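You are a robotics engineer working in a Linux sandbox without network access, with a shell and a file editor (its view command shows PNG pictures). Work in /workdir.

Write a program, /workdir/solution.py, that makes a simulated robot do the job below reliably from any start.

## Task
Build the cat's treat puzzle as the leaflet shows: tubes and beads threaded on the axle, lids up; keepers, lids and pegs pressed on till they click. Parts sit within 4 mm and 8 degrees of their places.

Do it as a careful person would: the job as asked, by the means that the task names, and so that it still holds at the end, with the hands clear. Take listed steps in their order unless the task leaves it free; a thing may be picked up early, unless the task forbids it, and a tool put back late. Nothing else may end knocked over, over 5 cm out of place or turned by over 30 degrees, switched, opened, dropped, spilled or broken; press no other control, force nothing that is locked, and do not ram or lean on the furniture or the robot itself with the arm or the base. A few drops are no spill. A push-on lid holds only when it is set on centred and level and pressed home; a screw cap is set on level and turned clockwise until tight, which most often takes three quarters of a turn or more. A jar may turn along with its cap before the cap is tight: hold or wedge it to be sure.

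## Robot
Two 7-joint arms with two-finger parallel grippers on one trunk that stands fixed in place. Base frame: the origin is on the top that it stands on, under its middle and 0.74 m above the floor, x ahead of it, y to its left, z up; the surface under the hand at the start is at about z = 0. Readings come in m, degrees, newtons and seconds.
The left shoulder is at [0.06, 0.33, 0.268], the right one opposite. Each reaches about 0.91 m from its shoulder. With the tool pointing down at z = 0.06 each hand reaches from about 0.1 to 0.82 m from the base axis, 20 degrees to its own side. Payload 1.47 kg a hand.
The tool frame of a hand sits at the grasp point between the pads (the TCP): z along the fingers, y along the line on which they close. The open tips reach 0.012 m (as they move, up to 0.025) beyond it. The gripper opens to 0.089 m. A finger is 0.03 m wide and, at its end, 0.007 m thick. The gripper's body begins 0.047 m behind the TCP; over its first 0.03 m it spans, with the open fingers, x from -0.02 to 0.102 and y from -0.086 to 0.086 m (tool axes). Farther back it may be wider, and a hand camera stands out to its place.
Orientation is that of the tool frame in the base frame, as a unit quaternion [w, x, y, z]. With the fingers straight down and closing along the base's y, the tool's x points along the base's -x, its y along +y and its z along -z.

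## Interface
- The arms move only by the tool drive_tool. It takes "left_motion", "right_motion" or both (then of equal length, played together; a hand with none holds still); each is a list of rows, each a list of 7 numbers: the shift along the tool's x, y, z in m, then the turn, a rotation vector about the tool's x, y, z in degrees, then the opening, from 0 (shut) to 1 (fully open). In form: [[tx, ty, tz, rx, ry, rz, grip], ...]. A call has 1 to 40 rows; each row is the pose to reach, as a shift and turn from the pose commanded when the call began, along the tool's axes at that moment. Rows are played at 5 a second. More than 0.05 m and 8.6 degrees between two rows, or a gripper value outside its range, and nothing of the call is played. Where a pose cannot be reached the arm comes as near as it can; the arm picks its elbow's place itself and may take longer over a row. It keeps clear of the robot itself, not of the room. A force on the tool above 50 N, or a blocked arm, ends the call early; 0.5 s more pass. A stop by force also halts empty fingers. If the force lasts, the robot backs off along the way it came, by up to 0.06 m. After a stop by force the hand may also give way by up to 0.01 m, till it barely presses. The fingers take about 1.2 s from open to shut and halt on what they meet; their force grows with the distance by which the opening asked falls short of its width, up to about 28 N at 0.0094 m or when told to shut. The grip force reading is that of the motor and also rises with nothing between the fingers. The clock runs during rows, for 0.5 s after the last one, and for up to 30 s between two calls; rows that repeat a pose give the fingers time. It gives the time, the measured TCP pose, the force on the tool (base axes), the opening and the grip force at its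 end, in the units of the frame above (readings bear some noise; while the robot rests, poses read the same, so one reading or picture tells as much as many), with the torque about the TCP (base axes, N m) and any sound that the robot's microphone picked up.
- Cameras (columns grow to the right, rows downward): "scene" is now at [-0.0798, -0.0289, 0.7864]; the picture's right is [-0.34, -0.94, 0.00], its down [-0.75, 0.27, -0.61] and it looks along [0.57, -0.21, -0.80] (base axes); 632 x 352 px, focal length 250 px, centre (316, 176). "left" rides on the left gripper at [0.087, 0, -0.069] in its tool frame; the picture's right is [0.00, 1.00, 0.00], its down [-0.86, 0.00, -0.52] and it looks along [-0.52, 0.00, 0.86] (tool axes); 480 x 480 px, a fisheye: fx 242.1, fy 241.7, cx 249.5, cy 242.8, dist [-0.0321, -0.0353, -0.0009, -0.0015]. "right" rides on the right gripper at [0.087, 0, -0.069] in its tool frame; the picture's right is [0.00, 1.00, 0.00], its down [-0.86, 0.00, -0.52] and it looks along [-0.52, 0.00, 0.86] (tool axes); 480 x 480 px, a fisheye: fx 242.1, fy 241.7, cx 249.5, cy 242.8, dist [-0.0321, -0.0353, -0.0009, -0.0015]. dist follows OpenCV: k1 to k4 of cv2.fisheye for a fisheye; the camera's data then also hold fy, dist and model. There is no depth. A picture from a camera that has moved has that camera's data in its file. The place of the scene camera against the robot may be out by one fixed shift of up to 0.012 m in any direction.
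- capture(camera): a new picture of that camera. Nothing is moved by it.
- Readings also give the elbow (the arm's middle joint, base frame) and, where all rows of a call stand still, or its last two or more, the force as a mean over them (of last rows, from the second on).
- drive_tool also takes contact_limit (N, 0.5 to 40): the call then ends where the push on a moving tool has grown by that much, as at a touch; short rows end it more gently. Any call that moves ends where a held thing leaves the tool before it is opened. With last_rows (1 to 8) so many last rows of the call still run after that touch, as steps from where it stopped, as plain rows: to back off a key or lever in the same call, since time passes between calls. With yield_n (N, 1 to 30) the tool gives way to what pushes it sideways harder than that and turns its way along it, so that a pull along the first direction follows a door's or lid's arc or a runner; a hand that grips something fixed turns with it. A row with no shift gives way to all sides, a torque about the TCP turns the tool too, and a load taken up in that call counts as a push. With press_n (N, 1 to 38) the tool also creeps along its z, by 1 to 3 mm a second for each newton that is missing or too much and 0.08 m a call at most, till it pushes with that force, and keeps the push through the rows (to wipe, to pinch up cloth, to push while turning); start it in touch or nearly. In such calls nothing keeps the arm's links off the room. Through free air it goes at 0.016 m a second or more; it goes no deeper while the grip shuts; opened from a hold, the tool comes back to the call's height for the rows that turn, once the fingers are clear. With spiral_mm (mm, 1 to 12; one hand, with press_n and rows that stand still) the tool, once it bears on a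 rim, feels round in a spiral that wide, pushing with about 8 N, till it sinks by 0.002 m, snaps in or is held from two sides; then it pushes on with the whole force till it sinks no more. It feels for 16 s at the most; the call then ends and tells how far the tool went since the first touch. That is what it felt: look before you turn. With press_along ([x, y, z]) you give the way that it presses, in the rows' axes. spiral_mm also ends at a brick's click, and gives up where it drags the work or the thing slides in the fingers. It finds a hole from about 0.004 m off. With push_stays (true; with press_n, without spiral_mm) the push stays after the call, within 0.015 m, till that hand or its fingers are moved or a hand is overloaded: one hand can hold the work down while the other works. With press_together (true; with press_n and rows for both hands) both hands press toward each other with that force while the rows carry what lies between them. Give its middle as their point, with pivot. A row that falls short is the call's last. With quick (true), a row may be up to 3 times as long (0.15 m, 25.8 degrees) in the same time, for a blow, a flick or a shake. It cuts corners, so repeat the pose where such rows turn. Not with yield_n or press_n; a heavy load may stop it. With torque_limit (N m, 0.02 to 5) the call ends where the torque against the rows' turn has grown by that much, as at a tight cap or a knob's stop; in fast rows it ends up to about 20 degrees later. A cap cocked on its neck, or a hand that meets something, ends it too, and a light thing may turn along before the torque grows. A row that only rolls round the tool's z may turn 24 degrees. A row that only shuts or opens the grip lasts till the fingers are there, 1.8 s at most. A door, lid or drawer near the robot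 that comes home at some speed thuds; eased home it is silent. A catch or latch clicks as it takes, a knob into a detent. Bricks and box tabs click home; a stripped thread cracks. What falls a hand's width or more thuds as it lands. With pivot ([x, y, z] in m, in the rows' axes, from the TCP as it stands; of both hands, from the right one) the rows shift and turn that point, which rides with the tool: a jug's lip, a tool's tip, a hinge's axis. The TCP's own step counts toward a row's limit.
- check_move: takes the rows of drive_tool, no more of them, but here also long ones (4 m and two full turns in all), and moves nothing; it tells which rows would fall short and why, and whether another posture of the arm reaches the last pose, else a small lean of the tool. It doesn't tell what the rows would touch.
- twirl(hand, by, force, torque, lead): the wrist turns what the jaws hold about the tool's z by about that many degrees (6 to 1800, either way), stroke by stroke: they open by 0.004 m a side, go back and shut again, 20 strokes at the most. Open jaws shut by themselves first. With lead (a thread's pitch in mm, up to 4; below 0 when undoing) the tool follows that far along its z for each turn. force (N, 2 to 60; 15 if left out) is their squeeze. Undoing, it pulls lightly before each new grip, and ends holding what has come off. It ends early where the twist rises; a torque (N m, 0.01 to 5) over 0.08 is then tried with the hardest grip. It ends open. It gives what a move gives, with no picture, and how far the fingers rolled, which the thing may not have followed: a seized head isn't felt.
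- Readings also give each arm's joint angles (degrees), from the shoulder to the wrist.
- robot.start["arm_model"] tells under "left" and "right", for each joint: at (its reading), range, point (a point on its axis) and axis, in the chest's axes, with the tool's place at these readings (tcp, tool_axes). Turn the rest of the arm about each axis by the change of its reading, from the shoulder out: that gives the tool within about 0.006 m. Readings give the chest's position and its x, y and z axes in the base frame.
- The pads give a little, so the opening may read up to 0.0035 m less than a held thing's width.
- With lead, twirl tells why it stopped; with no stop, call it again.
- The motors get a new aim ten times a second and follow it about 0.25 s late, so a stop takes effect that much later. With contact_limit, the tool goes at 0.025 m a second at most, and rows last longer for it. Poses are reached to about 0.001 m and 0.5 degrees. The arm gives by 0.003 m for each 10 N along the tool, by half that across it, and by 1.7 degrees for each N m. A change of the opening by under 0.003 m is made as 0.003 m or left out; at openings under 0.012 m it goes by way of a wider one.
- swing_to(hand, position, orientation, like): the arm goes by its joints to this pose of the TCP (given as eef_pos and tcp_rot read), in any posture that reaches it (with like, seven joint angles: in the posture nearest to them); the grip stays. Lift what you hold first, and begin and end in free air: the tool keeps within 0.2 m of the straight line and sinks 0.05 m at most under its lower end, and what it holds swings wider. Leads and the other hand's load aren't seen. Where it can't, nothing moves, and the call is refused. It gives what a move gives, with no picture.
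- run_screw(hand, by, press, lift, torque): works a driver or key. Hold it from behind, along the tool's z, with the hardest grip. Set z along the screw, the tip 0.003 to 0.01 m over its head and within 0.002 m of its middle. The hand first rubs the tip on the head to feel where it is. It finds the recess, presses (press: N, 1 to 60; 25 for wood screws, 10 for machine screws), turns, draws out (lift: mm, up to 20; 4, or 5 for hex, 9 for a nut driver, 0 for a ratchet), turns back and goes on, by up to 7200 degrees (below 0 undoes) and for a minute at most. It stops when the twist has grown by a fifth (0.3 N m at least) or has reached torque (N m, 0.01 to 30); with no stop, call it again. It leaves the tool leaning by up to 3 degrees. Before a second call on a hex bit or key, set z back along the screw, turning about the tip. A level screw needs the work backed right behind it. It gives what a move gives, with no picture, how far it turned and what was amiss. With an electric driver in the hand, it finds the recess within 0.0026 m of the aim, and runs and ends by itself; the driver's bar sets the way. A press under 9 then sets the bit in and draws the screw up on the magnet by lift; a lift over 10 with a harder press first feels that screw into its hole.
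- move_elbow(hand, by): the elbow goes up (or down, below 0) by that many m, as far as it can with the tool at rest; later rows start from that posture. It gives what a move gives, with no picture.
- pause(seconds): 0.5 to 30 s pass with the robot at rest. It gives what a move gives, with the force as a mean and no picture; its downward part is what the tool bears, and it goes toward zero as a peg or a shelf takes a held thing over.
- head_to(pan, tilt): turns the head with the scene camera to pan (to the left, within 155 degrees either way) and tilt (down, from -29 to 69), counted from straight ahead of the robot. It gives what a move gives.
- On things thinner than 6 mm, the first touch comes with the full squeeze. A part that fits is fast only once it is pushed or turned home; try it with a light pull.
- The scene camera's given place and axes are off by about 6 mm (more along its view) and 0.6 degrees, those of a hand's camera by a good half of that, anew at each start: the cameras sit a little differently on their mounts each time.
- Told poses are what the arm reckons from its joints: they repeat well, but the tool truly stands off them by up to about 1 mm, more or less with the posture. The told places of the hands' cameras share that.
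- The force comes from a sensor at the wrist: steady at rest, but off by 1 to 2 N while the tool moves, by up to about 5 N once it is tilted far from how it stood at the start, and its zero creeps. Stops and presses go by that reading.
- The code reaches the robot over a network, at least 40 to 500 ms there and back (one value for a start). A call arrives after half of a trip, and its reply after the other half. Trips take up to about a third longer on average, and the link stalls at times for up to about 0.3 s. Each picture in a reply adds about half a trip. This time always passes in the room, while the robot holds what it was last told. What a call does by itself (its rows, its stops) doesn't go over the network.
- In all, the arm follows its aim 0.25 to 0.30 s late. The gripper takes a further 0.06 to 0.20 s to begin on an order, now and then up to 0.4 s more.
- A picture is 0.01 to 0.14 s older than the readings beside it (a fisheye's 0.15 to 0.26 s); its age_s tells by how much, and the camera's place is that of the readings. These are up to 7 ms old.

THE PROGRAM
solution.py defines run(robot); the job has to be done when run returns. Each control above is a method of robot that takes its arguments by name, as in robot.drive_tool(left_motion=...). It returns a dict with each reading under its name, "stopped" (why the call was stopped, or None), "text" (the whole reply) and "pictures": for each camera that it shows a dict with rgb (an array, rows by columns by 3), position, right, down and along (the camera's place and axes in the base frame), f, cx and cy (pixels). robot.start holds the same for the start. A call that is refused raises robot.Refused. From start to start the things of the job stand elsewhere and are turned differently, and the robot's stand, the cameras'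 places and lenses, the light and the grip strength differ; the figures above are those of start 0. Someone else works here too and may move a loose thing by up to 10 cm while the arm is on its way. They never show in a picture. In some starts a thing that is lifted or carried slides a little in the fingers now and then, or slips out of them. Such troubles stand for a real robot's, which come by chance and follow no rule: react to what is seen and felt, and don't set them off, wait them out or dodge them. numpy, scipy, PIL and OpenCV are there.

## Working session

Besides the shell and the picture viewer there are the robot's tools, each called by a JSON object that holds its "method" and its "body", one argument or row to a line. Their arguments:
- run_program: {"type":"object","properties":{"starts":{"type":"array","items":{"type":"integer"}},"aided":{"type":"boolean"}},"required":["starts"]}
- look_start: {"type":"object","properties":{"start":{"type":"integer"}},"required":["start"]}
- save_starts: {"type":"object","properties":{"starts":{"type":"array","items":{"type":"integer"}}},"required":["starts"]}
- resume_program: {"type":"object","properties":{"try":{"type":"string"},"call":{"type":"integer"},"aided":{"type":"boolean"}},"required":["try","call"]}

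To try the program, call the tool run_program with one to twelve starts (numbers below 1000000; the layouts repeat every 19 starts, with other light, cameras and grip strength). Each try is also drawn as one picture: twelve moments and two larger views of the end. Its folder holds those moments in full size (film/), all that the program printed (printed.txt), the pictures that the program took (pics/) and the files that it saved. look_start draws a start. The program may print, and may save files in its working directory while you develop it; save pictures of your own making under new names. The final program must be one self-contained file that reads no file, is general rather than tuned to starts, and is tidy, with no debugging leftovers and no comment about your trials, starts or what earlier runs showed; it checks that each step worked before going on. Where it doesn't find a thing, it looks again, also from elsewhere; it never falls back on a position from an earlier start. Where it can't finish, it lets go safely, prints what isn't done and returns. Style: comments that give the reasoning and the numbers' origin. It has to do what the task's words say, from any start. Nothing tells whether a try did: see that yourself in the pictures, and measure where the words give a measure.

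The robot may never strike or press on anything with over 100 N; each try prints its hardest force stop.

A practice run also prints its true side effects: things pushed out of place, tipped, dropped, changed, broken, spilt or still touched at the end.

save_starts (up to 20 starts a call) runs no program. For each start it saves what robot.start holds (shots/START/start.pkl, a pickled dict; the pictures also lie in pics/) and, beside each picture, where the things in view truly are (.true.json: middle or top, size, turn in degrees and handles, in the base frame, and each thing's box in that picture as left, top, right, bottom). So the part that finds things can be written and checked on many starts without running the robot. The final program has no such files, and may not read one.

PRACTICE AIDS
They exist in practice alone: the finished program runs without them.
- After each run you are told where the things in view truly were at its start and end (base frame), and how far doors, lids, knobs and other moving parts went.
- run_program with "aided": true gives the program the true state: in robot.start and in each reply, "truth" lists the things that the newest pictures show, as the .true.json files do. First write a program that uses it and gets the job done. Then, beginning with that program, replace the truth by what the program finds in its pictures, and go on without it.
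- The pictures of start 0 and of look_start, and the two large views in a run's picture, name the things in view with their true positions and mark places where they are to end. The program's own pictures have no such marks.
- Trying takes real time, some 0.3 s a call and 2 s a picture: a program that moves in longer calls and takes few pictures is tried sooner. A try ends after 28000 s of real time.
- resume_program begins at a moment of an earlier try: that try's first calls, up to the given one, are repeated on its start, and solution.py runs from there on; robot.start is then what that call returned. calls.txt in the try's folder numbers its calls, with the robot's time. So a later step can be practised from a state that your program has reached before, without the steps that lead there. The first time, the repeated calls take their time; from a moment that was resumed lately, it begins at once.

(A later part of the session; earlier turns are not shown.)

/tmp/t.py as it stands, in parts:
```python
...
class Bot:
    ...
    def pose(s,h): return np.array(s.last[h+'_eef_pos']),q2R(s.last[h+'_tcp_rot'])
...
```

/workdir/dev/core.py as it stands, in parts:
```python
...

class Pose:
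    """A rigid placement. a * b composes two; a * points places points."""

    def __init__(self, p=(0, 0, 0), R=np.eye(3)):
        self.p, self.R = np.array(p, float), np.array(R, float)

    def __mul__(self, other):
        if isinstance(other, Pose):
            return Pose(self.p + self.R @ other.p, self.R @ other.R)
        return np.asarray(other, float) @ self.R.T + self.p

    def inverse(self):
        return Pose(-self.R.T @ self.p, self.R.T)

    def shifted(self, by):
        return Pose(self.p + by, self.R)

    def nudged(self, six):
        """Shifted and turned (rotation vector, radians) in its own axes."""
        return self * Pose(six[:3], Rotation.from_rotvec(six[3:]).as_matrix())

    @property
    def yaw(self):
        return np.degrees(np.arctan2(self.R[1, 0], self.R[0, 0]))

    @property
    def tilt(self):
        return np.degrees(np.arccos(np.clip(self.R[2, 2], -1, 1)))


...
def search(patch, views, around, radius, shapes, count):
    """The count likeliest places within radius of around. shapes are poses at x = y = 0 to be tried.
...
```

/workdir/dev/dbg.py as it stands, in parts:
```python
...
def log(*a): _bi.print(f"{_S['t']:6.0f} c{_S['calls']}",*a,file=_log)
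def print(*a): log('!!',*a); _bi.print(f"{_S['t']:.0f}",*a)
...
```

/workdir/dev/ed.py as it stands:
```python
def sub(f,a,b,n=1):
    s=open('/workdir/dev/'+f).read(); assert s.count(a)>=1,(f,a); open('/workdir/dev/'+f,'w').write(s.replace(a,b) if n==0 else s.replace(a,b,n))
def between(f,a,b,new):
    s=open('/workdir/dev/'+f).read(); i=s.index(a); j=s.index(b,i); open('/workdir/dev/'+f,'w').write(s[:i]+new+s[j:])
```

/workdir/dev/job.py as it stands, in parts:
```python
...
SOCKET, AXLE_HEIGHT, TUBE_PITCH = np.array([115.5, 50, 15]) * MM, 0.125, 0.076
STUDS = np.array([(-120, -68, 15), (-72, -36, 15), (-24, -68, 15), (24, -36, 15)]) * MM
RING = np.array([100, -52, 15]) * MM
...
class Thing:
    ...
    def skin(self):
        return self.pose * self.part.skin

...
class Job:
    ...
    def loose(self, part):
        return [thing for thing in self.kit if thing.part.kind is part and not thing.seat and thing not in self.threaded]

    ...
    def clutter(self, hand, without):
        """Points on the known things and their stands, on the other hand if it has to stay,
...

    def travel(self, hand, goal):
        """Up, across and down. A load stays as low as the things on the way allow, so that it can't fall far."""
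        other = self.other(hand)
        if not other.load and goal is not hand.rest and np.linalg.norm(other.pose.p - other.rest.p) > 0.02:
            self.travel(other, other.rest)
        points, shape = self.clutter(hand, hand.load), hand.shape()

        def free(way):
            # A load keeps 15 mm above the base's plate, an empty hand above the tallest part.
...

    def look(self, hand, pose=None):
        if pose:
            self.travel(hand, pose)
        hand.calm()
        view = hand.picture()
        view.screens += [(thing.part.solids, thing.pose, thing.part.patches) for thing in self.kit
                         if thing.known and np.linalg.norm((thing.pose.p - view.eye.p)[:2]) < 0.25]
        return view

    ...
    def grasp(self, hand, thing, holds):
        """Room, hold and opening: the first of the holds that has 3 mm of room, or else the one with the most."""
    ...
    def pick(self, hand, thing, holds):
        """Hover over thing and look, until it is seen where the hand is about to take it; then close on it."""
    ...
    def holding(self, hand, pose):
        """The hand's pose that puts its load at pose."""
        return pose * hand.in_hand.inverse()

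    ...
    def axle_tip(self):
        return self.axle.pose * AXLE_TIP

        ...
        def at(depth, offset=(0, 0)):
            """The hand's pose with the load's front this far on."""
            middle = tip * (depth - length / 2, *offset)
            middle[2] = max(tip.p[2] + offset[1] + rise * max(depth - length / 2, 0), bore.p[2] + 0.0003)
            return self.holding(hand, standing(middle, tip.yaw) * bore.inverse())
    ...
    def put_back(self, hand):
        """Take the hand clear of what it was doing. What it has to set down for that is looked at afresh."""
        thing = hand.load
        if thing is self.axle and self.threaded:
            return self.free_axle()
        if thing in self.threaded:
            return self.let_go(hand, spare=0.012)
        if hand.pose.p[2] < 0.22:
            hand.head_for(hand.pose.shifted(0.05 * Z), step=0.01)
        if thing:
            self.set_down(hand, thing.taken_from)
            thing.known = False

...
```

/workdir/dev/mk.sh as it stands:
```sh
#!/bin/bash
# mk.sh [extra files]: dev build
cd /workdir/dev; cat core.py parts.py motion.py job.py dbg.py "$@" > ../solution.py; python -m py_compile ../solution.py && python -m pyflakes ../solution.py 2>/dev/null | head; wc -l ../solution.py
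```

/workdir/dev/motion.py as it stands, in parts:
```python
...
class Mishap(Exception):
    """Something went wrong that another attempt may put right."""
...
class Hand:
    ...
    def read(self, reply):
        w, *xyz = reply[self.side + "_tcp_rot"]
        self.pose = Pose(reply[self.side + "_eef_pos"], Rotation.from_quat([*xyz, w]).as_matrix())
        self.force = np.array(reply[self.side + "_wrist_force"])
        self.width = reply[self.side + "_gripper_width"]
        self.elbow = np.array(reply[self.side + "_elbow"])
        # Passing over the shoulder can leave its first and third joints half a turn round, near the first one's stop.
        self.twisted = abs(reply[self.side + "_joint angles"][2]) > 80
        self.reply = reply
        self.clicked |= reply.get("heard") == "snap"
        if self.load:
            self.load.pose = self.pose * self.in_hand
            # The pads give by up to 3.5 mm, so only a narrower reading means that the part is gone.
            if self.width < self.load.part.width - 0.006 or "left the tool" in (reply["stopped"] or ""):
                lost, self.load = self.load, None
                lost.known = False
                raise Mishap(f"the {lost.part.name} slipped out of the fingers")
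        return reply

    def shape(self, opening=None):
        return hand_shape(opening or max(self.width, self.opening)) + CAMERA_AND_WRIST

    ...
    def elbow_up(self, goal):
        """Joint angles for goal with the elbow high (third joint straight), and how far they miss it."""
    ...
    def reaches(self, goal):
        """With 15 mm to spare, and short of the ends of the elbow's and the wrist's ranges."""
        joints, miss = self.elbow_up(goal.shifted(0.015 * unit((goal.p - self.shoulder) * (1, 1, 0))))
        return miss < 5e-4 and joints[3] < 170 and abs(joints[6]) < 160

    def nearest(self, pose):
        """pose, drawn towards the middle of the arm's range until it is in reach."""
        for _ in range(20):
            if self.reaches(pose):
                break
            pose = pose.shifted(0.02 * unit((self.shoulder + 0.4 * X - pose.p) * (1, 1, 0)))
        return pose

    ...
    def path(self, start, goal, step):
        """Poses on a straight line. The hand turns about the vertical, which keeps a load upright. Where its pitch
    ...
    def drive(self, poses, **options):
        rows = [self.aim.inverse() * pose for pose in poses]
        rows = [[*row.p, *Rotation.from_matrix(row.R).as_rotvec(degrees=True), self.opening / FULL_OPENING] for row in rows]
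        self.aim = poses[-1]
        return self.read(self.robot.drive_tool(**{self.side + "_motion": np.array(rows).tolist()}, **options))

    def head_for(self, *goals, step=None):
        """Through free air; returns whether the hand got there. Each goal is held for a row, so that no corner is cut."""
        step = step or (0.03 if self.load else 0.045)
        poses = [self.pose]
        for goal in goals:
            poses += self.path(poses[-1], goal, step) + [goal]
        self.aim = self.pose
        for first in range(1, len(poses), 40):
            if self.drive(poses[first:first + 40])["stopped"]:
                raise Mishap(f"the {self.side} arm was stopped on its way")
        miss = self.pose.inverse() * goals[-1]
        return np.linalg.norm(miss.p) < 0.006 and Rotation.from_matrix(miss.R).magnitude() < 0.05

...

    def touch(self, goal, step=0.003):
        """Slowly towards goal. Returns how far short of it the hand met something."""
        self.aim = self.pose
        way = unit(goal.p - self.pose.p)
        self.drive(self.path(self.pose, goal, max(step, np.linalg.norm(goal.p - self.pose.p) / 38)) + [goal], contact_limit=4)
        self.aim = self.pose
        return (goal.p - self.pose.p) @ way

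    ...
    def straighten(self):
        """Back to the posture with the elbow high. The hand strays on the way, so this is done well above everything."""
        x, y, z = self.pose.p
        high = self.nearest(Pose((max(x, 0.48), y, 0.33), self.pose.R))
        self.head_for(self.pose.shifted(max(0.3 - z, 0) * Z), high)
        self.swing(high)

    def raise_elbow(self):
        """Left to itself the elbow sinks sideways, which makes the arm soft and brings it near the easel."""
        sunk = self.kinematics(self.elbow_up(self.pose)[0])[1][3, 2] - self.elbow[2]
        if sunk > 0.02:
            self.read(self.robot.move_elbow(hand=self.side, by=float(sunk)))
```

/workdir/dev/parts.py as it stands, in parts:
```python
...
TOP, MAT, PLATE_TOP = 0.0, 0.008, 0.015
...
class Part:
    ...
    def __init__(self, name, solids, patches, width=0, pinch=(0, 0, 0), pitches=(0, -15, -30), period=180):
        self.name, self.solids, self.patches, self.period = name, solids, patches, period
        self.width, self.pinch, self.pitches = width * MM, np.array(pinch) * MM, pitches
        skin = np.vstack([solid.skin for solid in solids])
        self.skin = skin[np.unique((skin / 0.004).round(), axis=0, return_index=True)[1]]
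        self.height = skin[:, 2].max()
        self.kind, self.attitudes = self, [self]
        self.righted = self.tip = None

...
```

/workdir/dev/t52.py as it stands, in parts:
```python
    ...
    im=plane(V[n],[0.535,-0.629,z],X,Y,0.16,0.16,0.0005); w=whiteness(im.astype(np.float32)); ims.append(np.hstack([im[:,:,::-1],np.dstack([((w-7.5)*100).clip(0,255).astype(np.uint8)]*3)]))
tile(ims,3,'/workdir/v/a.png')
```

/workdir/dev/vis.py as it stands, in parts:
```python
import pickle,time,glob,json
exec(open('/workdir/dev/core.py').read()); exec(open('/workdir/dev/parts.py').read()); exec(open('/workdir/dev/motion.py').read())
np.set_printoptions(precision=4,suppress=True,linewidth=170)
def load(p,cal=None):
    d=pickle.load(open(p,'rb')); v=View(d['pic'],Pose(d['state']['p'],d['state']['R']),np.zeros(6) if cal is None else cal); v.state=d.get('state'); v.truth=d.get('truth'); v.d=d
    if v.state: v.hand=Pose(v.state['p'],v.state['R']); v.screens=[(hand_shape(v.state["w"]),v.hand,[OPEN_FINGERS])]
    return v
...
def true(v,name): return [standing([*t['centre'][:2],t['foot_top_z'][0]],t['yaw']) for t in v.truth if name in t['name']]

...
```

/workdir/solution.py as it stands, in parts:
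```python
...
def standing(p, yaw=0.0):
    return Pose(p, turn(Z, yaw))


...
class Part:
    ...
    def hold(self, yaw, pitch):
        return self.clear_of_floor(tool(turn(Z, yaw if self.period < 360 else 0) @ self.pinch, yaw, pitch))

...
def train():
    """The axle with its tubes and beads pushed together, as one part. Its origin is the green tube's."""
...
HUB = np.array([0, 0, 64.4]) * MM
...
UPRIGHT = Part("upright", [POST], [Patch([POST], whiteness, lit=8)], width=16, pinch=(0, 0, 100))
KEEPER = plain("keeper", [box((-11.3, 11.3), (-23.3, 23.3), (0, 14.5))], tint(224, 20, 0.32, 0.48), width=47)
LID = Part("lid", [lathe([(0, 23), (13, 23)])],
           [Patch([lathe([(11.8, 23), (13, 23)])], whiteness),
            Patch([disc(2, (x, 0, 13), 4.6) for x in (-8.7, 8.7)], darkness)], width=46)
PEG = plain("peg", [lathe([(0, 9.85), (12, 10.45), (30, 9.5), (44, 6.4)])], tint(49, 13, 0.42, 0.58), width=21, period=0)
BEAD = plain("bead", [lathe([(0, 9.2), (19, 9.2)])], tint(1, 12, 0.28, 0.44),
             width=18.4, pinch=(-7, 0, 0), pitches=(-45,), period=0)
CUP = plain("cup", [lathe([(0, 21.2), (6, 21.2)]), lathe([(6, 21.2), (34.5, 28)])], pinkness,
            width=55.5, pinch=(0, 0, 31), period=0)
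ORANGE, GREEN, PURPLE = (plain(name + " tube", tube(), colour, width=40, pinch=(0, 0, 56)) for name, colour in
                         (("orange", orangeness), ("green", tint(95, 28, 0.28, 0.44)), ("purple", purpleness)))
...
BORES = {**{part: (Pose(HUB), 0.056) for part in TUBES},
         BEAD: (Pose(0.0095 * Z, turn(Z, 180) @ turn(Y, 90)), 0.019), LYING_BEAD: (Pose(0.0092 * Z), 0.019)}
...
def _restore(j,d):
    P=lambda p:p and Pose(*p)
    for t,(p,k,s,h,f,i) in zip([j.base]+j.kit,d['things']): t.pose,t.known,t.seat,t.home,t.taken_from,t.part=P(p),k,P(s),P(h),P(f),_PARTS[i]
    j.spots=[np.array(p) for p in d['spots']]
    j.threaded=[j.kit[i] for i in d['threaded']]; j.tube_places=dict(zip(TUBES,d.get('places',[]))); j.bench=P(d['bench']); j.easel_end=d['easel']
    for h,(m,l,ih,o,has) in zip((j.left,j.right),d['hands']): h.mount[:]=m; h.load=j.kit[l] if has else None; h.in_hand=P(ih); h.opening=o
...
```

View /workdir/runs/022_start19/film.png

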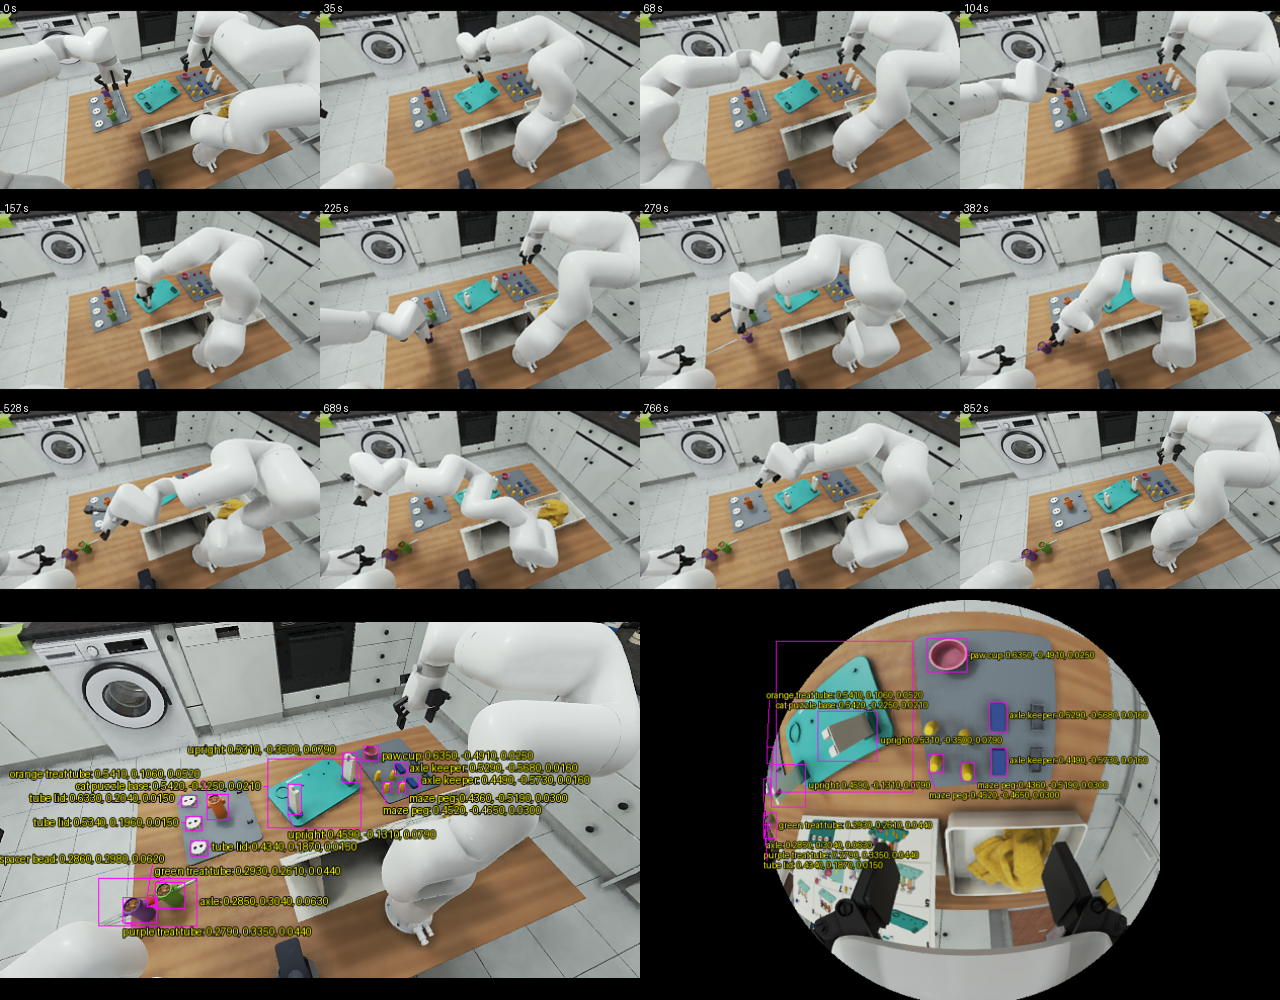

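```bash
cd /workdir/runs; for f in */log.txt; do awk -v f=${f%/log.txt} '/grip 0.000/{g=$1} /left the tool/{print f, "t="$1, "dt="$1-g, $7, $NF} /slipped/{print "      ",$0}' $f; done | cut -c1-150 | paste - - | sed 's/  */ /g; s/drive<head_for<//; s/slipped out of the fingers//' | cut -c1-170; echo; for f in */log.txt; do grep -HE "load .* slid \[" $f | grep -vE "slid \[ ?-?0\. +-?0\. +-?0\. ?\]" | cut -c1-150; done | head -20
```

```text
018_start19 t=174 dt=2 5 travel<carry_over<fit_upright	 174 c98 !! fit_upright: the upright 
018_start19 t=932 dt=2 11 travel<carry_over<click_home<fit_lid	 932 c530 !! fit_lid: the lid 
018_start20 t=389 dt=4 7 travel<thread<thread_bead	 389 c203 !! thread_bead: the bead 
018_start25 t=268 dt=2 5 move<present_axle	 268 c134 !! present_axle: the axle 
021_start16 t=365 dt=7 22 travel<thread<thread_bead	 365 c212 !! thread_bead: the bead 
022_start19 t=500 dt=10 35 travel<thread<thread_bead	 500 c284 !! thread_bead: the bead 
022_start22 t=346 dt=11 33 travel<thread<thread_bead	 346 c196 !! thread_bead: the bead 

010_start4/log.txt:   124 c62     load upright slid [-1.8 -1.3 -2.8] refit [-1.  -0.   3.8] m 0.28 vs truth [-1.7 -0.9 -2.7  0.4]
011_start14/log.txt:   114 c56     load upright slid [-0.8  1.9  0.4] refit [-0.1 -0.   0. ] m 0.95 vs truth [-1.5  0.7 -0.   0. ]
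011_start14/log.txt:   144 c72     load upright slid [-0.1  2.5 -4.7] refit [ 0.6  0.2 -1.6] m 0.85 vs truth [-1.   1.1 -5.   0. ]
011_start15/log.txt:   117 c53     load upright slid [ 0.3  1.2 -0.4] refit [0.1 0.  3.7] m 0.82 vs truth [ 1.5  1.4 -0.2  0.2]
011_start15/log.txt:   146 c68     load upright slid [ 1.9  1.8 -2.6] refit [ 0.5  0.  -0.2] m 0.81 vs truth [ 1.7  1.5 -2.9  0.2]
011_start5/log.txt:   142 c70     load upright slid [ 0.7 -0.5  5. ] refit [0.1 0.  0.7] m 0.89 vs truth [ 0.4 -0.6  4.7 -0.1]
011_start5/log.txt:   211 c105     load upright slid [ 2.2 -0.5  6.1] refit [0.5 0.2 0.4] m 0.85 vs truth [ 0.9 -0.8  6.1  0. ]
011_start5/log.txt:   275 c140     load upright slid [ 1.8 -0.2 -0.9] refit [0.8 0.2 0.7] m 0.82 vs truth [ 1.5 -1.3 -1.1  0.3]
018_start19/log.txt:  1161 c654     load lid slid [-0.2  0.1 -9.8] refit [0.  0.  0.3] m 0.54 vs truth [-0.1  1.4 -9.4  0.3]
```

```bash
cd /workdir/runs; python - <<'P'
import glob,re,collections
import numpy as np
C=collections.Counter()
for f in sorted(glob.glob('01[5-9]*/log.txt')+glob.glob('02*/log.txt')):
    last=None
    for l in open(f):
        if 'grip 0.000' in l: last=None
        m=re.search(r'load (.*) slid \[(.*?)\] refit \[(.*?)\] m (\S+) (.*)vs truth \[(.*?)\]',l)
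        if m and last is None:
            last=1
            s=np.array(m[2].split(),float); e=np.array(m[6].split(),float); C[m[1]]+=1
            tot=e[:3]-s
            if np.linalg.norm(tot)>2.8 or m[5]: 
                if not(m[1]=='bead' and np.linalg.norm(tot)<2.8): print(f[:-8],l.split()[0],m[1],'slid',s,'m',m[4],m[5],'err',e)
print(C)
P
grep -l "slipped" */log.txt | tr '\n' ' '; cat 022_start19/calls.txt | sed -n 283,287p | cut -c1-600
```

```text
018_start10 932 peg slid [0. 0. 0.] m 0.71  err [143.2 161.3  47.3   0. ]
018_start10 1057 peg slid [0. 0. 0.] m 0.72  err [-39.3  42.4  40.4   0. ]
018_start12 1108 peg slid [0. 0. 0.] m 0.67  err [167.2 159.1  47.3   0. ]
018_start12 1267 peg slid [0. 0. 0.] m 0.66  err [-49.4  30.3  39.9   0. ]
018_start13 933 peg slid [0. 0. 0.] m 0.70  err [168.3 133.9  47.4   0. ]
018_start13 1047 peg slid [0. 0. 0.] m 0.75  err [-30.2  49.   40.2   0. ]
018_start17 986 peg slid [0. 0. 0.] m 0.46  err [ 3.  -2.5 -2.6  0. ]
018_start17 1057 peg slid [0. 0. 0.] m 0.38  err [ 1.  -2.2 -2.8  0. ]
018_start17 1146 peg slid [0. 0. 0.] m 0.65  err [45.2 34.5 40.   0. ]
018_start23 914 peg slid [0. 0. 0.] m 0.63  err [132.3  97.1  47.7   0. ]
018_start23 1046 peg slid [0. 0. 0.] m 0.58  err [-20.5  52.9  40.    0. ]
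021_start16 420 bead#1 slid [0. 0. 0.] m 0.95 tilt 90  err [-0.2  0.2 -1.9 90. ]
022_start11 925 peg slid [0. 0. 0.] m 0.69  err [140.5 115.6  47.5   0. ]
022_start11 1038 peg slid [0. 0. 0.] m 0.73  err [-18.8  53.9  40.1   0. ]
022_start20 876 lid slid [0. 0. 0.] m 0.60  err [ 0.1 -0.4  2.8  0.2]
022_start20 1072 peg slid [0. 0. 0.] m 0.88  err [157.8 114.1  46.5   0. ]
022_start20 1210 peg slid [0. 0. 0.] m 0.82  err [-43.8  37.8  40.1   0. ]
022_start21 950 lid slid [0. 0. 0.] m 0.57  err [-0.3 -0.3 -3.2  0.4]
022_start21 1000 peg slid [0. 0. 0.] m 0.77  err [168.7 205.6  46.9   0. ]
022_start21 1080 peg slid [0. 0. 0.] m 0.72  err [18.1 54.3 40.3  0. ]
022_start21 1143 peg slid [0. 0. 0.] m 0.74  err [-24.6  92.4  39.7   0. ]
022_start25 173 upright slid [0. 0. 0.] m 0.83  err [ 1.7  1.   4.  -0. ]
Counter({'upright': 44, 'peg': 38, 'lid': 33, 'bead': 26, 'keeper': 20, 'purple tube': 17, 'green tube': 14, 'threaded axle': 10, 'cup': 9, 'orange tube': 9, 'bead#1': 1})
018_start19/log.txt 018_start20/log.txt 018_start25/log.txt 021_start16/log.txt 022_start19/log.txt 022_start22/log.txt 283 489.9 s drive_tool
284 500.1 s drive_tool
285 502.2 s drive_tool
286 508.0 s drive_tool
287 509.5 s drive_tool
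```

```bash
cd /workdir/runs; cat > ../dev/moved.py <<'P'
import glob,pickle,sys,re
import numpy as np
for d in sorted(sum([glob.glob(f'/workdir/runs/{r}_start*') for r in sys.argv[1:]],[])):
    steps={}; cur=''
    try: L=open(d+'/log.txt').readlines()
    except: continue
    for l in L:
        if ' STEP ' in l: cur=' '.join(l.split()[3:])
        m=re.match(r'\s*(\d+) c\d+\s+pic (\d+) ',l)
        if m: steps[int(m[2])]=(m[1],cur)
    K={}
    for p in sorted(glob.glob(d+'/v*.pkl')):
        D=pickle.load(open(p,'rb')); n=int(p[-7:-4])
        for t in D['truth'] or []:
            c=np.array(t['centre']); k=K.setdefault(t['name'],[])
            if k and (t['name'] in('cat puzzle base','cat puzzle board','cat puzzle leaflet','paw cup') or c[2]<0.08 and c[0]>0.39 and (c[1]>-0.0 or c[1]<-0.42)) and n>8:
                dist=min(np.linalg.norm(c-q) for q in k)
                if 0.02<dist<0.13 and abs(c[2]-k[0][2])<0.004 and (n>20 or len(k)==1 and t['name'] not in ('tube lid','maze peg','cat puzzle board')): print(d[-11:],n,steps.get(n),D['label'][:28],t['name'],c,round(dist,3))
            k.append(c) if not k or min(np.linalg.norm(c-q) for q in k)>0.004 else 0
P
python ../dev/moved.py 010 011 012 013 014 015 016 017 018 020 021 022 2>&1 | cut -c1-170 | head -40
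```

```text
011_start14 32 ('207', '9 present_axle') sight_axle<present_axle maze peg [ 0.495 -0.46   0.03 ] 0.06
011_start15 32 ('222', '9 present_axle') sight_axle<present_axle maze peg [ 0.455 -0.458  0.03 ] 0.056
011_start15 32 ('222', '9 present_axle') sight_axle<present_axle maze peg [ 0.495 -0.51   0.03 ] 0.06
011_start18 33 ('236', '9 present_axle') sight_axle<present_axle maze peg [ 0.455 -0.458  0.03 ] 0.056
011_start18 33 ('236', '9 present_axle') sight_axle<present_axle maze peg [ 0.495 -0.51   0.03 ] 0.06
/011_start5 36 ('361', '9 present_axle') sight_axle<present_axle maze peg [ 0.456 -0.466  0.03 ] 0.055
/011_start5 36 ('361', '9 present_axle') sight_axle<present_axle maze peg [ 0.498 -0.517  0.03 ] 0.06
013_start14 30 ('240', '9 present_axle') sight_axle<present_axle maze peg [ 0.495 -0.46   0.03 ] 0.06
013_start15 30 ('251', '9 present_axle') sight_axle<present_axle maze peg [ 0.455 -0.458  0.03 ] 0.056
013_start15 30 ('251', '9 present_axle') sight_axle<present_axle maze peg [ 0.495 -0.51   0.03 ] 0.06
/013_start5 28 ('235', '9 present_axle') sight_axle<present_axle maze peg [ 0.456 -0.466  0.03 ] 0.055
/013_start5 28 ('235', '9 present_axle') sight_axle<present_axle maze peg [ 0.498 -0.516  0.03 ] 0.06
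/013_start9 28 ('211', '8 stand_ready left') approach<take<bring<stand_re maze peg [ 0.453 -0.454  0.03 ] 0.055
/013_start9 33 ('273', '9 present_axle') sight_axle<present_axle maze peg [ 0.513 -0.452  0.03 ] 0.06
/014_start9 301 ('613', '16 centre_axle') approach<take<centre_axle axle keeper [ 0.526 -0.559  0.016] 0.08
/014_start9 301 ('613', '16 centre_axle') approach<take<centre_axle tube lid [0.564 0.211 0.015] 0.1
/014_start9 301 ('613', '16 centre_axle') approach<take<centre_axle tube lid [0.465 0.224 0.015] 0.1
/015_start9 301 ('613', '16 centre_axle') approach<take<centre_axle tube lid [0.564 0.211 0.015] 0.1
/015_start9 301 ('613', '16 centre_axle') approach<take<centre_axle tube lid [0.465 0.224 0.015] 0.1
/015_start9 306 ('680', '18 hang_axle') confirm<hang_axle axle keeper [ 0.446 -0.561  0.016] 0.08
/015_start9 308 ('695', '20 fit_keeper') approach<take<fit_keeper maze peg [ 0.453 -0.454  0.03 ] 0.055
/015_start9 308 ('695', '20 fit_keeper') approach<take<fit_keeper maze peg [ 0.495 -0.504  0.03 ] 0.06
/015_start9 309 ('708', '20 fit_keeper') carry_over<click_home<fit_ke maze peg [ 0.513 -0.452  0.03 ] 0.055
/016_start9 301 ('778', '22 fit_lid orange tube') approach<take<fit_lid tube lid [0.564 0.211 0.015] 0.1
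/016_start9 301 ('778', '22 fit_lid orange tube') approach<take<fit_lid tube lid [0.465 0.224 0.015] 0.1
/016_start9 305 ('868', '23 fit_lid green tube') carry_over<click_home<fit_li maze peg [ 0.453 -0.454  0.03 ] 0.055
/016_start9 308 ('941', '24 fit_lid purple tube') carry_over<click_home<fit_li maze peg [ 0.495 -0.504  0.03 ] 0.06
/016_start9 309 ('967', '25 fit_peg') approach<take<fit_peg maze peg [ 0.513 -0.452  0.03 ] 0.055
/017_start9 301 ('967', '25 fit_peg') approach<take<fit_peg maze peg [ 0.453 -0.454  0.03 ] 0.055
/017_start9 301 ('967', '25 fit_peg') approach<take<fit_peg maze peg [ 0.495 -0.504  0.03 ] 0.06
/017_start9 301 ('967', '25 fit_peg') approach<take<fit_peg maze peg [ 0.513 -0.452  0.03 ] 0.055
018_start10 30 ('259', '9 present_axle') sight<sight_axle<present_axl maze peg [ 0.462 -0.461  0.03 ] 0.056
018_start12 35 ('375', '9 present_axle') sight<sight_axle<present_axl maze peg [ 0.455 -0.458  0.03 ] 0.056
018_start12 35 ('375', '9 present_axle') sight<sight_axle<present_axl maze peg [ 0.495 -0.51   0.03 ] 0.06
018_start12 54 ('609', '13 thread_bead') overlook<survey<approach<tak spacer bead [ 0.573 -0.51   0.018] 0.097
018_start13 38 ('285', '9 present_axle') sight<sight_axle<present_axl maze peg [ 0.455 -0.458  0.03 ] 0.056
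018_start13 38 ('285', '9 present_axle') sight<sight_axle<present_axl maze peg [ 0.495 -0.51   0.03 ] 0.06
018_start16 30 ('256', '9 present_axle') sight<sight_axle<present_axl maze peg [ 0.495 -0.51   0.03 ] 0.06
018_start16 30 ('256', '9 present_axle') sight<sight_axle<present_axl maze peg [ 0.515 -0.458  0.03 ] 0.056
018_start17 28 ('195', '8 stand_ready left') approach<take<bring<stand_re maze peg [ 0.455 -0.458  0.03 ] 0.056
```

```bash
cd /workdir/runs; for f in 01[0-9]*/log.txt 02*/log.txt; do awk -v f=${f%/log.txt} '/ STEP /{s=$4" "$5} /truth cat puzzle base/{print f,$1,s,$0} /not where it seemed/{print f,s,$0}' $f; done | sed 's/  */ /g' | grep -v "022_start2[25]" | cut -c1-140 | awk '!/base/ || 1' | head -30; grep -n "maze peg \|cat puzzle base" 018_start12/log.txt | grep base | head -3
```

```text
010_start4 5 fit_upright 98 c49 !! fit_upright: the upright is not where it seemed to be
010_start4 6 fit_upright 156 c82 !! fit_upright: the upright is not where it seemed to be
010_start4 6 fit_upright 170 c89 !! fit_upright: the upright is not where it seemed to be
010_start4 6 fit_upright 193 c105 !! fit_upright: the upright is not where it seemed to be
010_start4 6 fit_upright 216 c121 !! fit_upright: the upright is not where it seemed to be
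011_start5 262 7 fit_upright 262 c133 truth cat puzzle base [0.562, -0.232, 0.021] yaw 106.0 tilt 0
014_start9 613 16 centre_axle 613 c3 truth cat puzzle base [0.538, -0.211, 0.021] yaw 70.0 tilt 0
015_start9 613 16 centre_axle 613 c3 truth cat puzzle base [0.538, -0.211, 0.021] yaw 70.0 tilt 0
016_start9 778 22 fit_lid 778 c6 truth cat puzzle base [0.538, -0.211, 0.021] yaw 70.0 tilt 0
017_start9 967 25 fit_peg 967 c4 truth cat puzzle base [0.538, -0.211, 0.021] yaw 70.0 tilt 0
018_start17 986 25 fit_peg 986 c605 truth cat puzzle base [0.569, -0.222, 0.021] yaw 70.0 tilt 0
018_start17 1057 25 fit_peg 1057 c655 truth cat puzzle base [0.576, -0.226, 0.021] yaw 72.0 tilt 0
018_start20 11 thread_bead 480 c258 !! thread_bead: the bead is not where it seemed to be
018_start20 11 thread_bead 569 c311 !! thread_bead: the bead is not where it seemed to be
018_start20 11 thread_bead 653 c360 !! thread_bead: the bead is not where it seemed to be
018_start20 11 thread_bead 735 c408 !! thread_bead: the bead is not where it seemed to be
```

```bash
cd /workdir/dev; cp -r bak018 /tmp/bak018; mkdir -p bak022; cp core.py parts.py motion.py job.py dbg.py bak022/; python - <<'P'
from ed import *
sub('core.py','''class Pose:
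''','''def thinned(points, spacing):
    return points[np.unique((points / spacing).round(), axis=0, return_index=True)[1]]


class Relief:
    """Height of the highest of some points within 20 mm of each place, in cells of 5 mm round the robot."""

    def __init__(self, points, floor):
        heights = np.full((560, 560), floor, np.float32)
        np.maximum.at(heights, self.cells(points), points[:, 2])
        self.heights = cv2.dilate(heights, cv2.getStructuringElement(cv2.MORPH_ELLIPSE, (9, 9)))

    @staticmethod
    def cells(points):
        return tuple((points[..., k] / 0.005 + 280.5).astype(int) for k in (0, 1))

    def depth(self, points):
        return self.heights[self.cells(points)] - points[..., 2]


class Pose:
''')
sub('parts.py','''        skin = np.vstack([solid.skin for solid in solids])
        self.skin = skin[np.unique((skin / 0.004).round(), axis=0, return_index=True)[1]]
        self.height = skin[:, 2].max()
''','''        self.skin = thinned(np.vstack([solid.skin for solid in solids]), 0.004)
        self.height = max(solid.corners[:, 2].max() for solid in solids)
''')
between('motion.py','    def head_for(','    def touch(','''    def follow(self, stations, step=None):
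        """Through free air; returns whether the hand got to the last of the stations."""
        step = step or (0.03 if self.load else 0.045)
        poses = [self.pose]
        for station in stations:
            poses += self.path(poses[-1], station, step)
        self.aim = self.pose
        for first in range(1, len(poses), 40):
            if self.drive(poses[first:first + 40])["stopped"]:
                raise Mishap(f"the {self.side} arm was stopped on its way")
        miss = self.pose.inverse() * stations[-1]
        return np.linalg.norm(miss.p) < 0.006 and Rotation.from_matrix(miss.R).magnitude() < 0.05

    def move(self, *goals, step=None):
        """Each goal is held for a row, so that no corner is cut."""
        if not self.follow([goal for goal in goals for _ in range(2)], step):
            raise Mishap(f"the {self.side} arm fell short")

''')
sub('motion.py','''        self.head_for(self.pose.shifted(max(0.3 - z, 0) * Z), high)
''','''        self.follow([self.pose.shifted(max(0.3 - z, 0) * Z), high])
''')
between('job.py','    def travel(','    def look(','''    def route(self, hand, goal):
        """Stations on the way to goal, 15 mm above all that lies under it. A load is kept low, so that it can't fall
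        far: its way may bend round what is tall, and the hand may turn early or late. An empty hand goes straight,
        and higher than any part could be that was moved meanwhile."""
        start, load = hand.pose, hand.load
        chord = (goal.p - start.p) * (1, 1, 0)
        turns = [pose.R for pose in [start] + hand.path(start, goal, np.inf)]
        strides = int(np.linalg.norm(chord) / (0.027 if load else 0.04)) + 1
        count = strides + len(turns) - 1 if load else max(strides + 1, len(turns))
        s = np.linspace(0, 1, count)
        held = hand.in_hand * load.part.skin if load else np.zeros((1, 3))
        body = thinned(np.vstack([solid.skin for solid in hand.shape()] + [held]), 0.01)
        bodies, feet = np.array([body @ R.T for R in turns]), np.array([(held @ R[2]).min() for R in turns])
        relief = Relief(self.clutter(hand, load), PLATE_TOP)
        timings = [np.clip(np.arange(count) - lead, 0, len(turns) - 1) for lead in np.linspace(0, strides - 1, 4).astype(int)]
        options = []
        for bow, twist in [(a, b) for a in np.linspace(-0.3, 0.3, 13) for b in np.linspace(-0.1, 0.1, 5)] if load else [(0, 0)]:
            aside = bow * np.sin(np.pi * s) + twist * np.sin(2 * np.pi * s)
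            places = start.p * (1, 1, 0) + s[:, None] * chord + aside[:, None] * np.cross(Z, chord)
            gone = np.cumsum(np.linalg.norm(np.diff(places, axis=0, prepend=places[:1]), axis=1))
            for stage in timings if load else [(s * (len(turns) - 1)).round().astype(int)]:
                z = np.maximum(relief.depth(places[:, None] + bodies[stage]).max(1) + 0.015, 0 if load else 0.18)
                z[[0, -1]] = np.maximum(z[[0, -1]], (start.p[2], goal.p[2]))
                # It climbs at 45 degrees and is up a stride early, as the arm cuts corners.
                z = (z - np.maximum(abs(gone - gone[:, None]) - 0.03, 0)).max(1)
                # What is dropped near the top's far edge or the easel may end out of reach, which counts like height.
                risk = z + feet[stage] + 2 * np.maximum(abs(places[:, 0] - 0.53) - 0.12, 0)
                options.append(((risk.mean() + 0.02) * (gone[-1] + 0.1), places + z[:, None] * Z, stage))
        for _, places, stage in sorted(options, key=lambda option: option[0])[:40]:
            stations = [Pose(p, turns[k]) for p, k in zip(places, stage)]
            if all(hand.reaches(pose) for pose in stations[2:-2:3]):
                break
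        return [hand.nearest(pose) for pose in stations[:1] + stations + stations[-1:]]

    def travel(self, hand, goal):
        other = self.other(hand)
        if not other.load and goal is not hand.rest and np.linalg.norm(other.pose.p - other.rest.p) > 0.02:
            self.travel(other, other.rest)
        if hand.twisted and not hand.load:
            hand.straighten()
        if len(hand.path(hand.pose.shifted((goal.p - hand.pose.p) * Z), goal, 0.02)) > 1:
            if not hand.follow(self.route(hand, goal)) or hand.twisted and not hand.load:
                hand.straighten()
                hand.follow(self.route(hand, goal))
        if np.linalg.norm(hand.pose.p - goal.p) > 0.002:
            hand.move(goal)
        hand.raise_elbow()

''')
sub('job.py','hand.head_for(hand.pose.shifted(0.05 * Z), step=0.01)','hand.follow([hand.pose.shifted(0.05 * Z)], step=0.01)')
P
grep -n "head_for" *.py | grep -v "^t[0-9]\|old\|job_013" | cut -c1-120
```

```text
(no output)
```

```bash
cd /workdir/dev; python - <<'P'
from ed import *
sub('job.py','''                z = np.maximum(relief.depth(places[:, None] + bodies[stage]).max(1) + 0.015, 0 if load else 0.18)
''','''                z = np.maximum(relief.depth(places[:, None] + bodies[stage]).max(1) + 0.015, least)
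''')
sub('job.py','''        options = []
        for bow''','''        least = 0 if load else np.maximum(np.linspace(start.p[2], goal.p[2], count), 0.18)
        options = []
        for bow''')
between('job.py','        if len(hand.path(hand.pose.shifted((goal','    def look(','''        if len(hand.path(hand.pose.shifted((goal.p - hand.pose.p) * Z), goal, 0.02)) > 1:
            if not hand.follow(self.route(hand, goal)) or hand.twisted and not hand.load:
                hand.straighten()
                if not hand.follow(self.route(hand, goal)):
                    raise Mishap(f"the {hand.side} arm fell short")
        if not hand.is_at(goal, 0.002):
            hand.move(goal)
        hand.raise_elbow()

''')
sub('motion.py','''        miss = self.pose.inverse() * stations[-1]
        return np.linalg.norm(miss.p) < 0.006 and Rotation.from_matrix(miss.R).magnitude() < 0.05
''','''        return self.is_at(stations[-1], 0.006)

    def is_at(self, goal, within):
        """A turn counts by how far it moves the wrist, 0.12 m away."""
        miss = self.pose.inverse() * goal
        return max(np.linalg.norm(miss.p), 0.12 * Rotation.from_matrix(miss.R).magnitude()) < within
''')
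P
./mk.sh; cat > t53.py <<'E'
import os,sys,glob,pickle,time
os.makedirs('/tmp/fk',exist_ok=True); os.chdir('/tmp/fk')
exec(open('/workdir/solution.py').read())
run_=sys.argv[1]; n=int(run_.split('start')[1])
class R: start=pickle.load(open(f'/workdir/shots/{n%19}/start.pkl','rb'))
ims=[]
def case(step,side,pick,goalf):
    d=pickle.load(open(glob.glob(f'/workdir/runs/{run_}/ck{step:02d}_*')[0],'rb')); R.start.update(d['start'])
    j=Job(R); _restore(j,d); h=getattr(j,side); o=j.other(h)
    o.pose=o.load.pose*o.in_hand.inverse() if o.load else o.rest
    t,holds=pick(j); _,hold,h.opening=j.grasp(h,t,holds); h.opening=0; h.width=t.part.width
    h.pose=t.pose*hold; h.load=t; h.in_hand=hold.inverse()
    goal=j.holding(h,goalf(j,t)); t0=time.time(); S=j.route(h,goal); dt=time.time()-t0
    foot=[(s*h.in_hand*t.part.skin)[:,2].min() for s in S]
    rows=sum(len(h.path(a,b,0.03)) for a,b in zip([h.pose]+S,S)); J=np.array([h.elbow_up(s)[0] for s in S])
    _bi.print(t.part.name,f'{dt:.2f}s rows {rows} minJ6 {abs(J[:,5]).min():.0f} dJ {abs(np.diff(J,axis=0)).max():.0f}',' '.join(f'{f*100:.0f}' for f in foot))
    rel=Relief(j.clutter(h,t),PLATE_TOP).heights[280+10:280+170,280-150:280+90]
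    im=cv2.resize(cv2.applyColorMap((rel*1200).clip(0,255).astype(np.uint8),cv2.COLORMAP_BONE),None,fx=2,fy=2,interpolation=0)
    for s,f in zip(S,foot):
        p=(s*h.in_hand).p; c=(int((p[1]/0.005+150)*2),int((p[0]/0.005-10)*2)); cv2.circle(im,c,3,(0,int(max(0,255-f*1600)),255),-1)
        w=s*np.array([0,0,-0.1]); cv2.line(im,c,(int((w[1]/0.005+150)*2),int((w[0]/0.005-10)*2)),(0,200,0),1)
    im=im[::-1,::-1].copy(); cv2.putText(im,t.part.name,(5,18),0,0.5,(0,255,255),1); ims.append(im)
def H(part,tow,p=None,i=0): return lambda j:(j.loose(part)[i],j.loose(part)[i].holds(tow,p))
def bead(j,t):
    tip=j.axle_tip(); b,l=BORES[t.part]; return standing(tip*(-0.028,0,0),tip.yaw)*b.inverse()
case(6,'right',lambda j:(j.kit[1],[UPRIGHT.hold(0,0)]),lambda j,t:(j.base.pose*standing(SOCKET,-90)).shifted(0.056*Z))
case(8,'left',H(PURPLE,100),lambda j,t:(j.bench*Pose((-0.05,0,0.04))))
case(9,'right',H(BEAD,0),bead); case(11,'right',H(BEAD,0),bead)
case(16,'right',lambda j:(j.train,j.train.holds(100)),lambda j,t:j.base.pose*Pose(SOCKET[1]*Y+(AXLE_HEIGHT+0.054)*Z-HUB))
case(19,'right',H(KEEPER,90),lambda j,t:j.base.pose*standing(SOCKET*(1,1,0)+0.173*Z))
case(20,'right',H(LID,90,(0,)),lambda j,t:j.base.pose*j.train.seat.shifted((-0.076,0,0.118)))
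case(26,'right',H(PEG,0),lambda j,t:j.base.pose*standing(STUDS[3]+0.04*Z,-90))
case(27,'right',H(CUP,0),lambda j,t:j.base.pose*standing(RING+0.037*Z,-90))
cv2.imwrite('/workdir/v/a.png',np.vstack([np.hstack(ims[i:i+3]) for i in (0,3,6)]))
E
python t53.py 022_start11;python t53.py 022_start21
```

```text
1684 ../solution.py
upright 1.19s rows 133 minJ6 51 dJ 311 6 6 7 8 8 8 8 6 5 4 4 4 4 6 6 6 6 6 6 5 3 3 3 3 3 3 3 3 3 3 3 3 3 3 3 3 4 5 6 6 7 7 7 7
purple tube 0.13s rows 25 minJ6 37 dJ 8 4 4 8 8 8 6 4 4 4 4 4 4 4 4 4 4
bead 0.39s rows 50 minJ6 1 dJ 165 4 4 4 4 5 6 6 6 6 6 6 6 6 7 8 9 10 10 10 10 10 11 11 11 11 11 12 13 15 16 16 16 16 16 16 15 14 12 10 8 7 7 7 7 8 8 8 9 9
bead 0.35s rows 49 minJ6 6 dJ 161 5 5 6 6 6 6 6 6 6 6 6 7 8 8 8 8 8 8 8 8 10 10 11 11 11 11 12 13 13 14 13 13 13 12 11 11 10 9 9 8 6 4 6 8 9 9
threaded axle 0.20s rows 30 minJ6 39 dJ 6 3 3 3 3 3 3 4 4 4 4 4 3 3 3 3 3 5 7 9 11 14 16 16 16 16
keeper 0.14s rows 32 minJ6 42 dJ 10 7 7 7 7 7 7 7 6 3 3 3 3 3 5 8 10 13 16 16 17 17 17
lid 0.14s rows 29 minJ6 35 dJ 9 3 3 3 3 3 4 4 4 4 4 4 4 4 6 8 11 13 16 16 18 18 18
peg 0.10s rows 16 minJ6 36 dJ 10 3 3 3 6 7 7 7 7 7 7 7 7 7 7 7
cup 0.10s rows 19 minJ6 48 dJ 10 3 3 3 3 3 3 4 4 6 7 7 7 7 7 7 7 7 7
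upright 0.28s rows 47 minJ6 47 dJ 6 7 7 7 7 7 7 6 5 5 5 5 5 4 4 3 3 3 3 3 3 3 3 3 3 3 3 3 3 3 3 3 3 3 3 3 3 3 3 4 6 6 6 7 7 7 7
purple tube 0.13s rows 19 minJ6 37 dJ 9 3 3 4 5 4 4 4 4 4 4 4 4 4 4 4 4
bead 0.34s rows 51 minJ6 6 dJ 161 4 4 4 4 5 6 6 6 6 6 6 6 6 6 5 3 3 3 3 3 4 4 4 4 4 5 5 5 5 5 5 5 5 5 6 8 10 11 13 14 14 14 13 13 15 17 17 17
bead 0.35s rows 51 minJ6 1 dJ 166 5 5 6 6 6 6 6 6 6 7 8 8 8 8 8 8 8 8 7 5 3 3 4 5 5 5 5 5 5 5 4 3 3 4 4 4 4 4 5 7 9 12 14 16 17 17
threaded axle 0.18s rows 35 minJ6 50 dJ 8 3 3 3 3 3 4 4 4 4 4 4 4 4 4 4 5 8 11 15 16 16 16
keeper 0.14s rows 25 minJ6 38 dJ 6 7 7 7 7 7 10 13 15 17 17 17 17 17 16 16 16 16 17 17 17
lid 0.13s rows 34 minJ6 47 dJ 10 3 3 3 3 3 4 4 4 4 4 3 3 3 3 4 7 11 15 16 18 18
peg 0.09s rows 19 minJ6 35 dJ 5 3 3 3 3 6 7 7 7 7 7 7 7 7 7 7
cup 0.11s rows 22 minJ6 44 dJ 6 3 3 3 3 3 3 3 3 3 3 3 3 3 3 3 6 6 5 5
```

View /workdir/v/a.png

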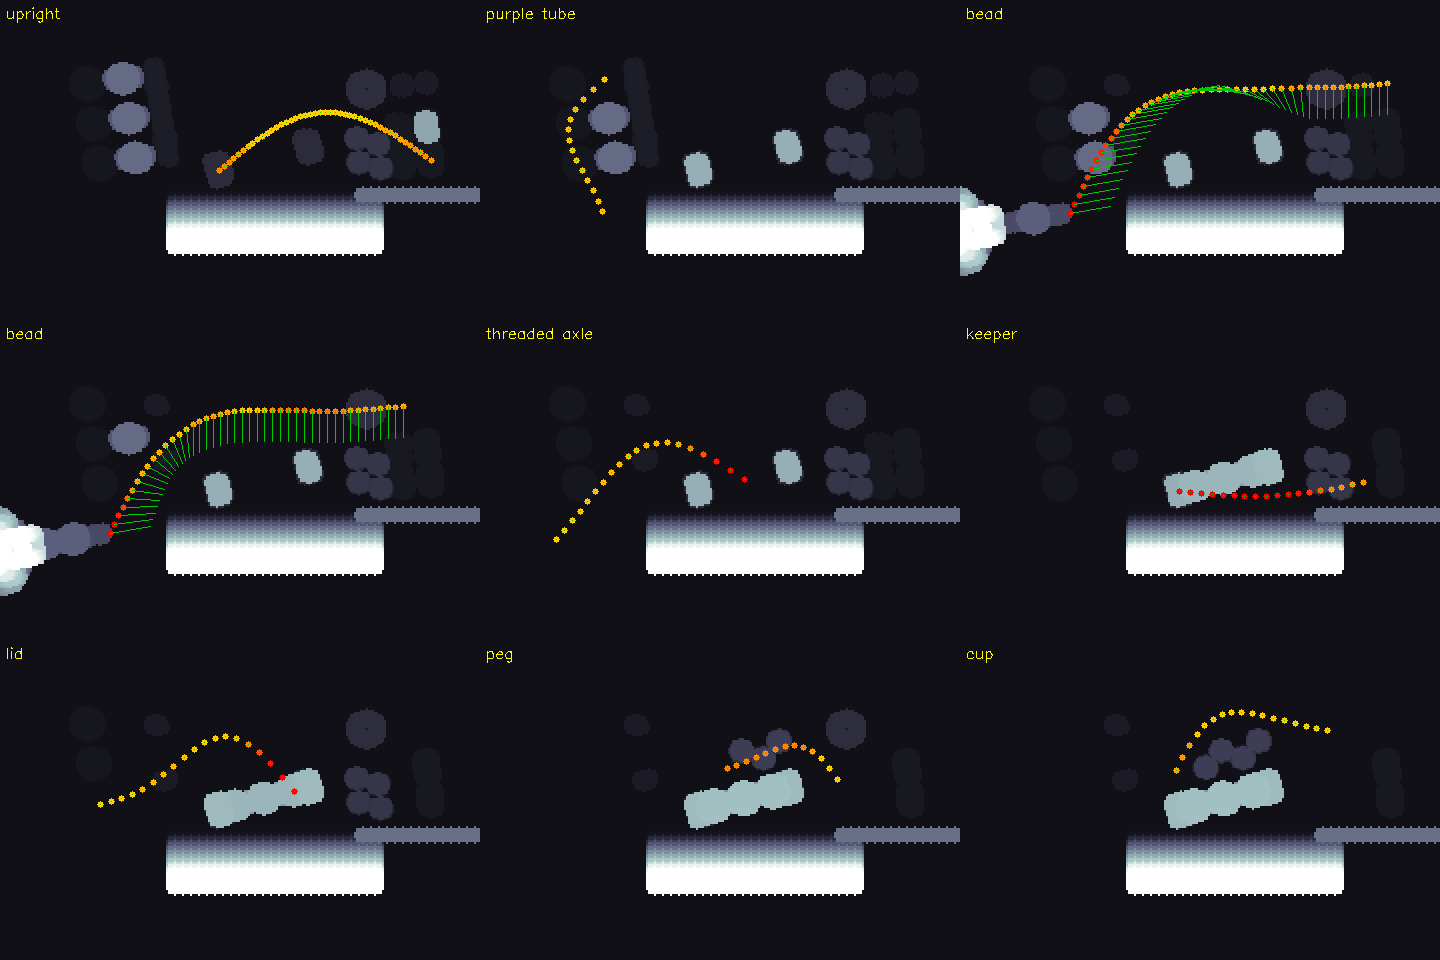

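```bash
cd /workdir/dev; python - <<'P'
import json,glob,numpy as np
for n in range(19):
    T={}
    for c in('scene','left','right'):
        for t in json.load(open(f'/workdir/shots/{n}/pics/000_{c}.true.json'))['things']: T.setdefault(t['name'],t)
    L=T['cat puzzle leaflet']; 
    if n==0: print(L, list(T))
    a=np.radians(L['yaw']); u=np.array([np.cos(a),np.sin(a)]); v=np.array([np.sin(a),-np.cos(a)]); s=L['size']
    c=np.array(L['centre'][:2]); g=T['green treat tube']['centre']
    print(n,'corner',(c+u*s[0]/2+v*s[1]/2).round(3),'other',(c-u*s[0]/2+v*s[1]/2).round(3),'green',g[:2],end=' | ' if n%2==0 else '\n')
P
grep -h BENCH ../runs/02[12]*/log.txt | cut -c1-70 | paste - - - -
```

```text
   132 c80  BENCH [335. 190.   0.] -0.008000000000000016	   139 c79  BENCH [340. 192.   0.] 0.01799999999999998	   120 c66  BENCH [305. 190.   0.] -0.030000000000000006	   143 c72  BENCH [313. 190.   0.] 0.001999999999999993
   132 c80  BENCH [335. 190.   0.] -0.008000000000000016	   121 c67  BENCH [305. 190.   0.] -0.030000000000000006	   155 c80  BENCH [340. 190.   0.] 0.01799999999999998	   129 c72  BENCH [313. 192.   0.] 0.012000000000000002
   119 c67  BENCH [340. 190.   0.] -0.0020000000000000104	   141 c73  BENCH [313. 190.   0.] 0.001999999999999993		Traceback (most recent call last):
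  File "<stdin>", line 6, in <module>
KeyError: 'cat puzzle leaflet'
```

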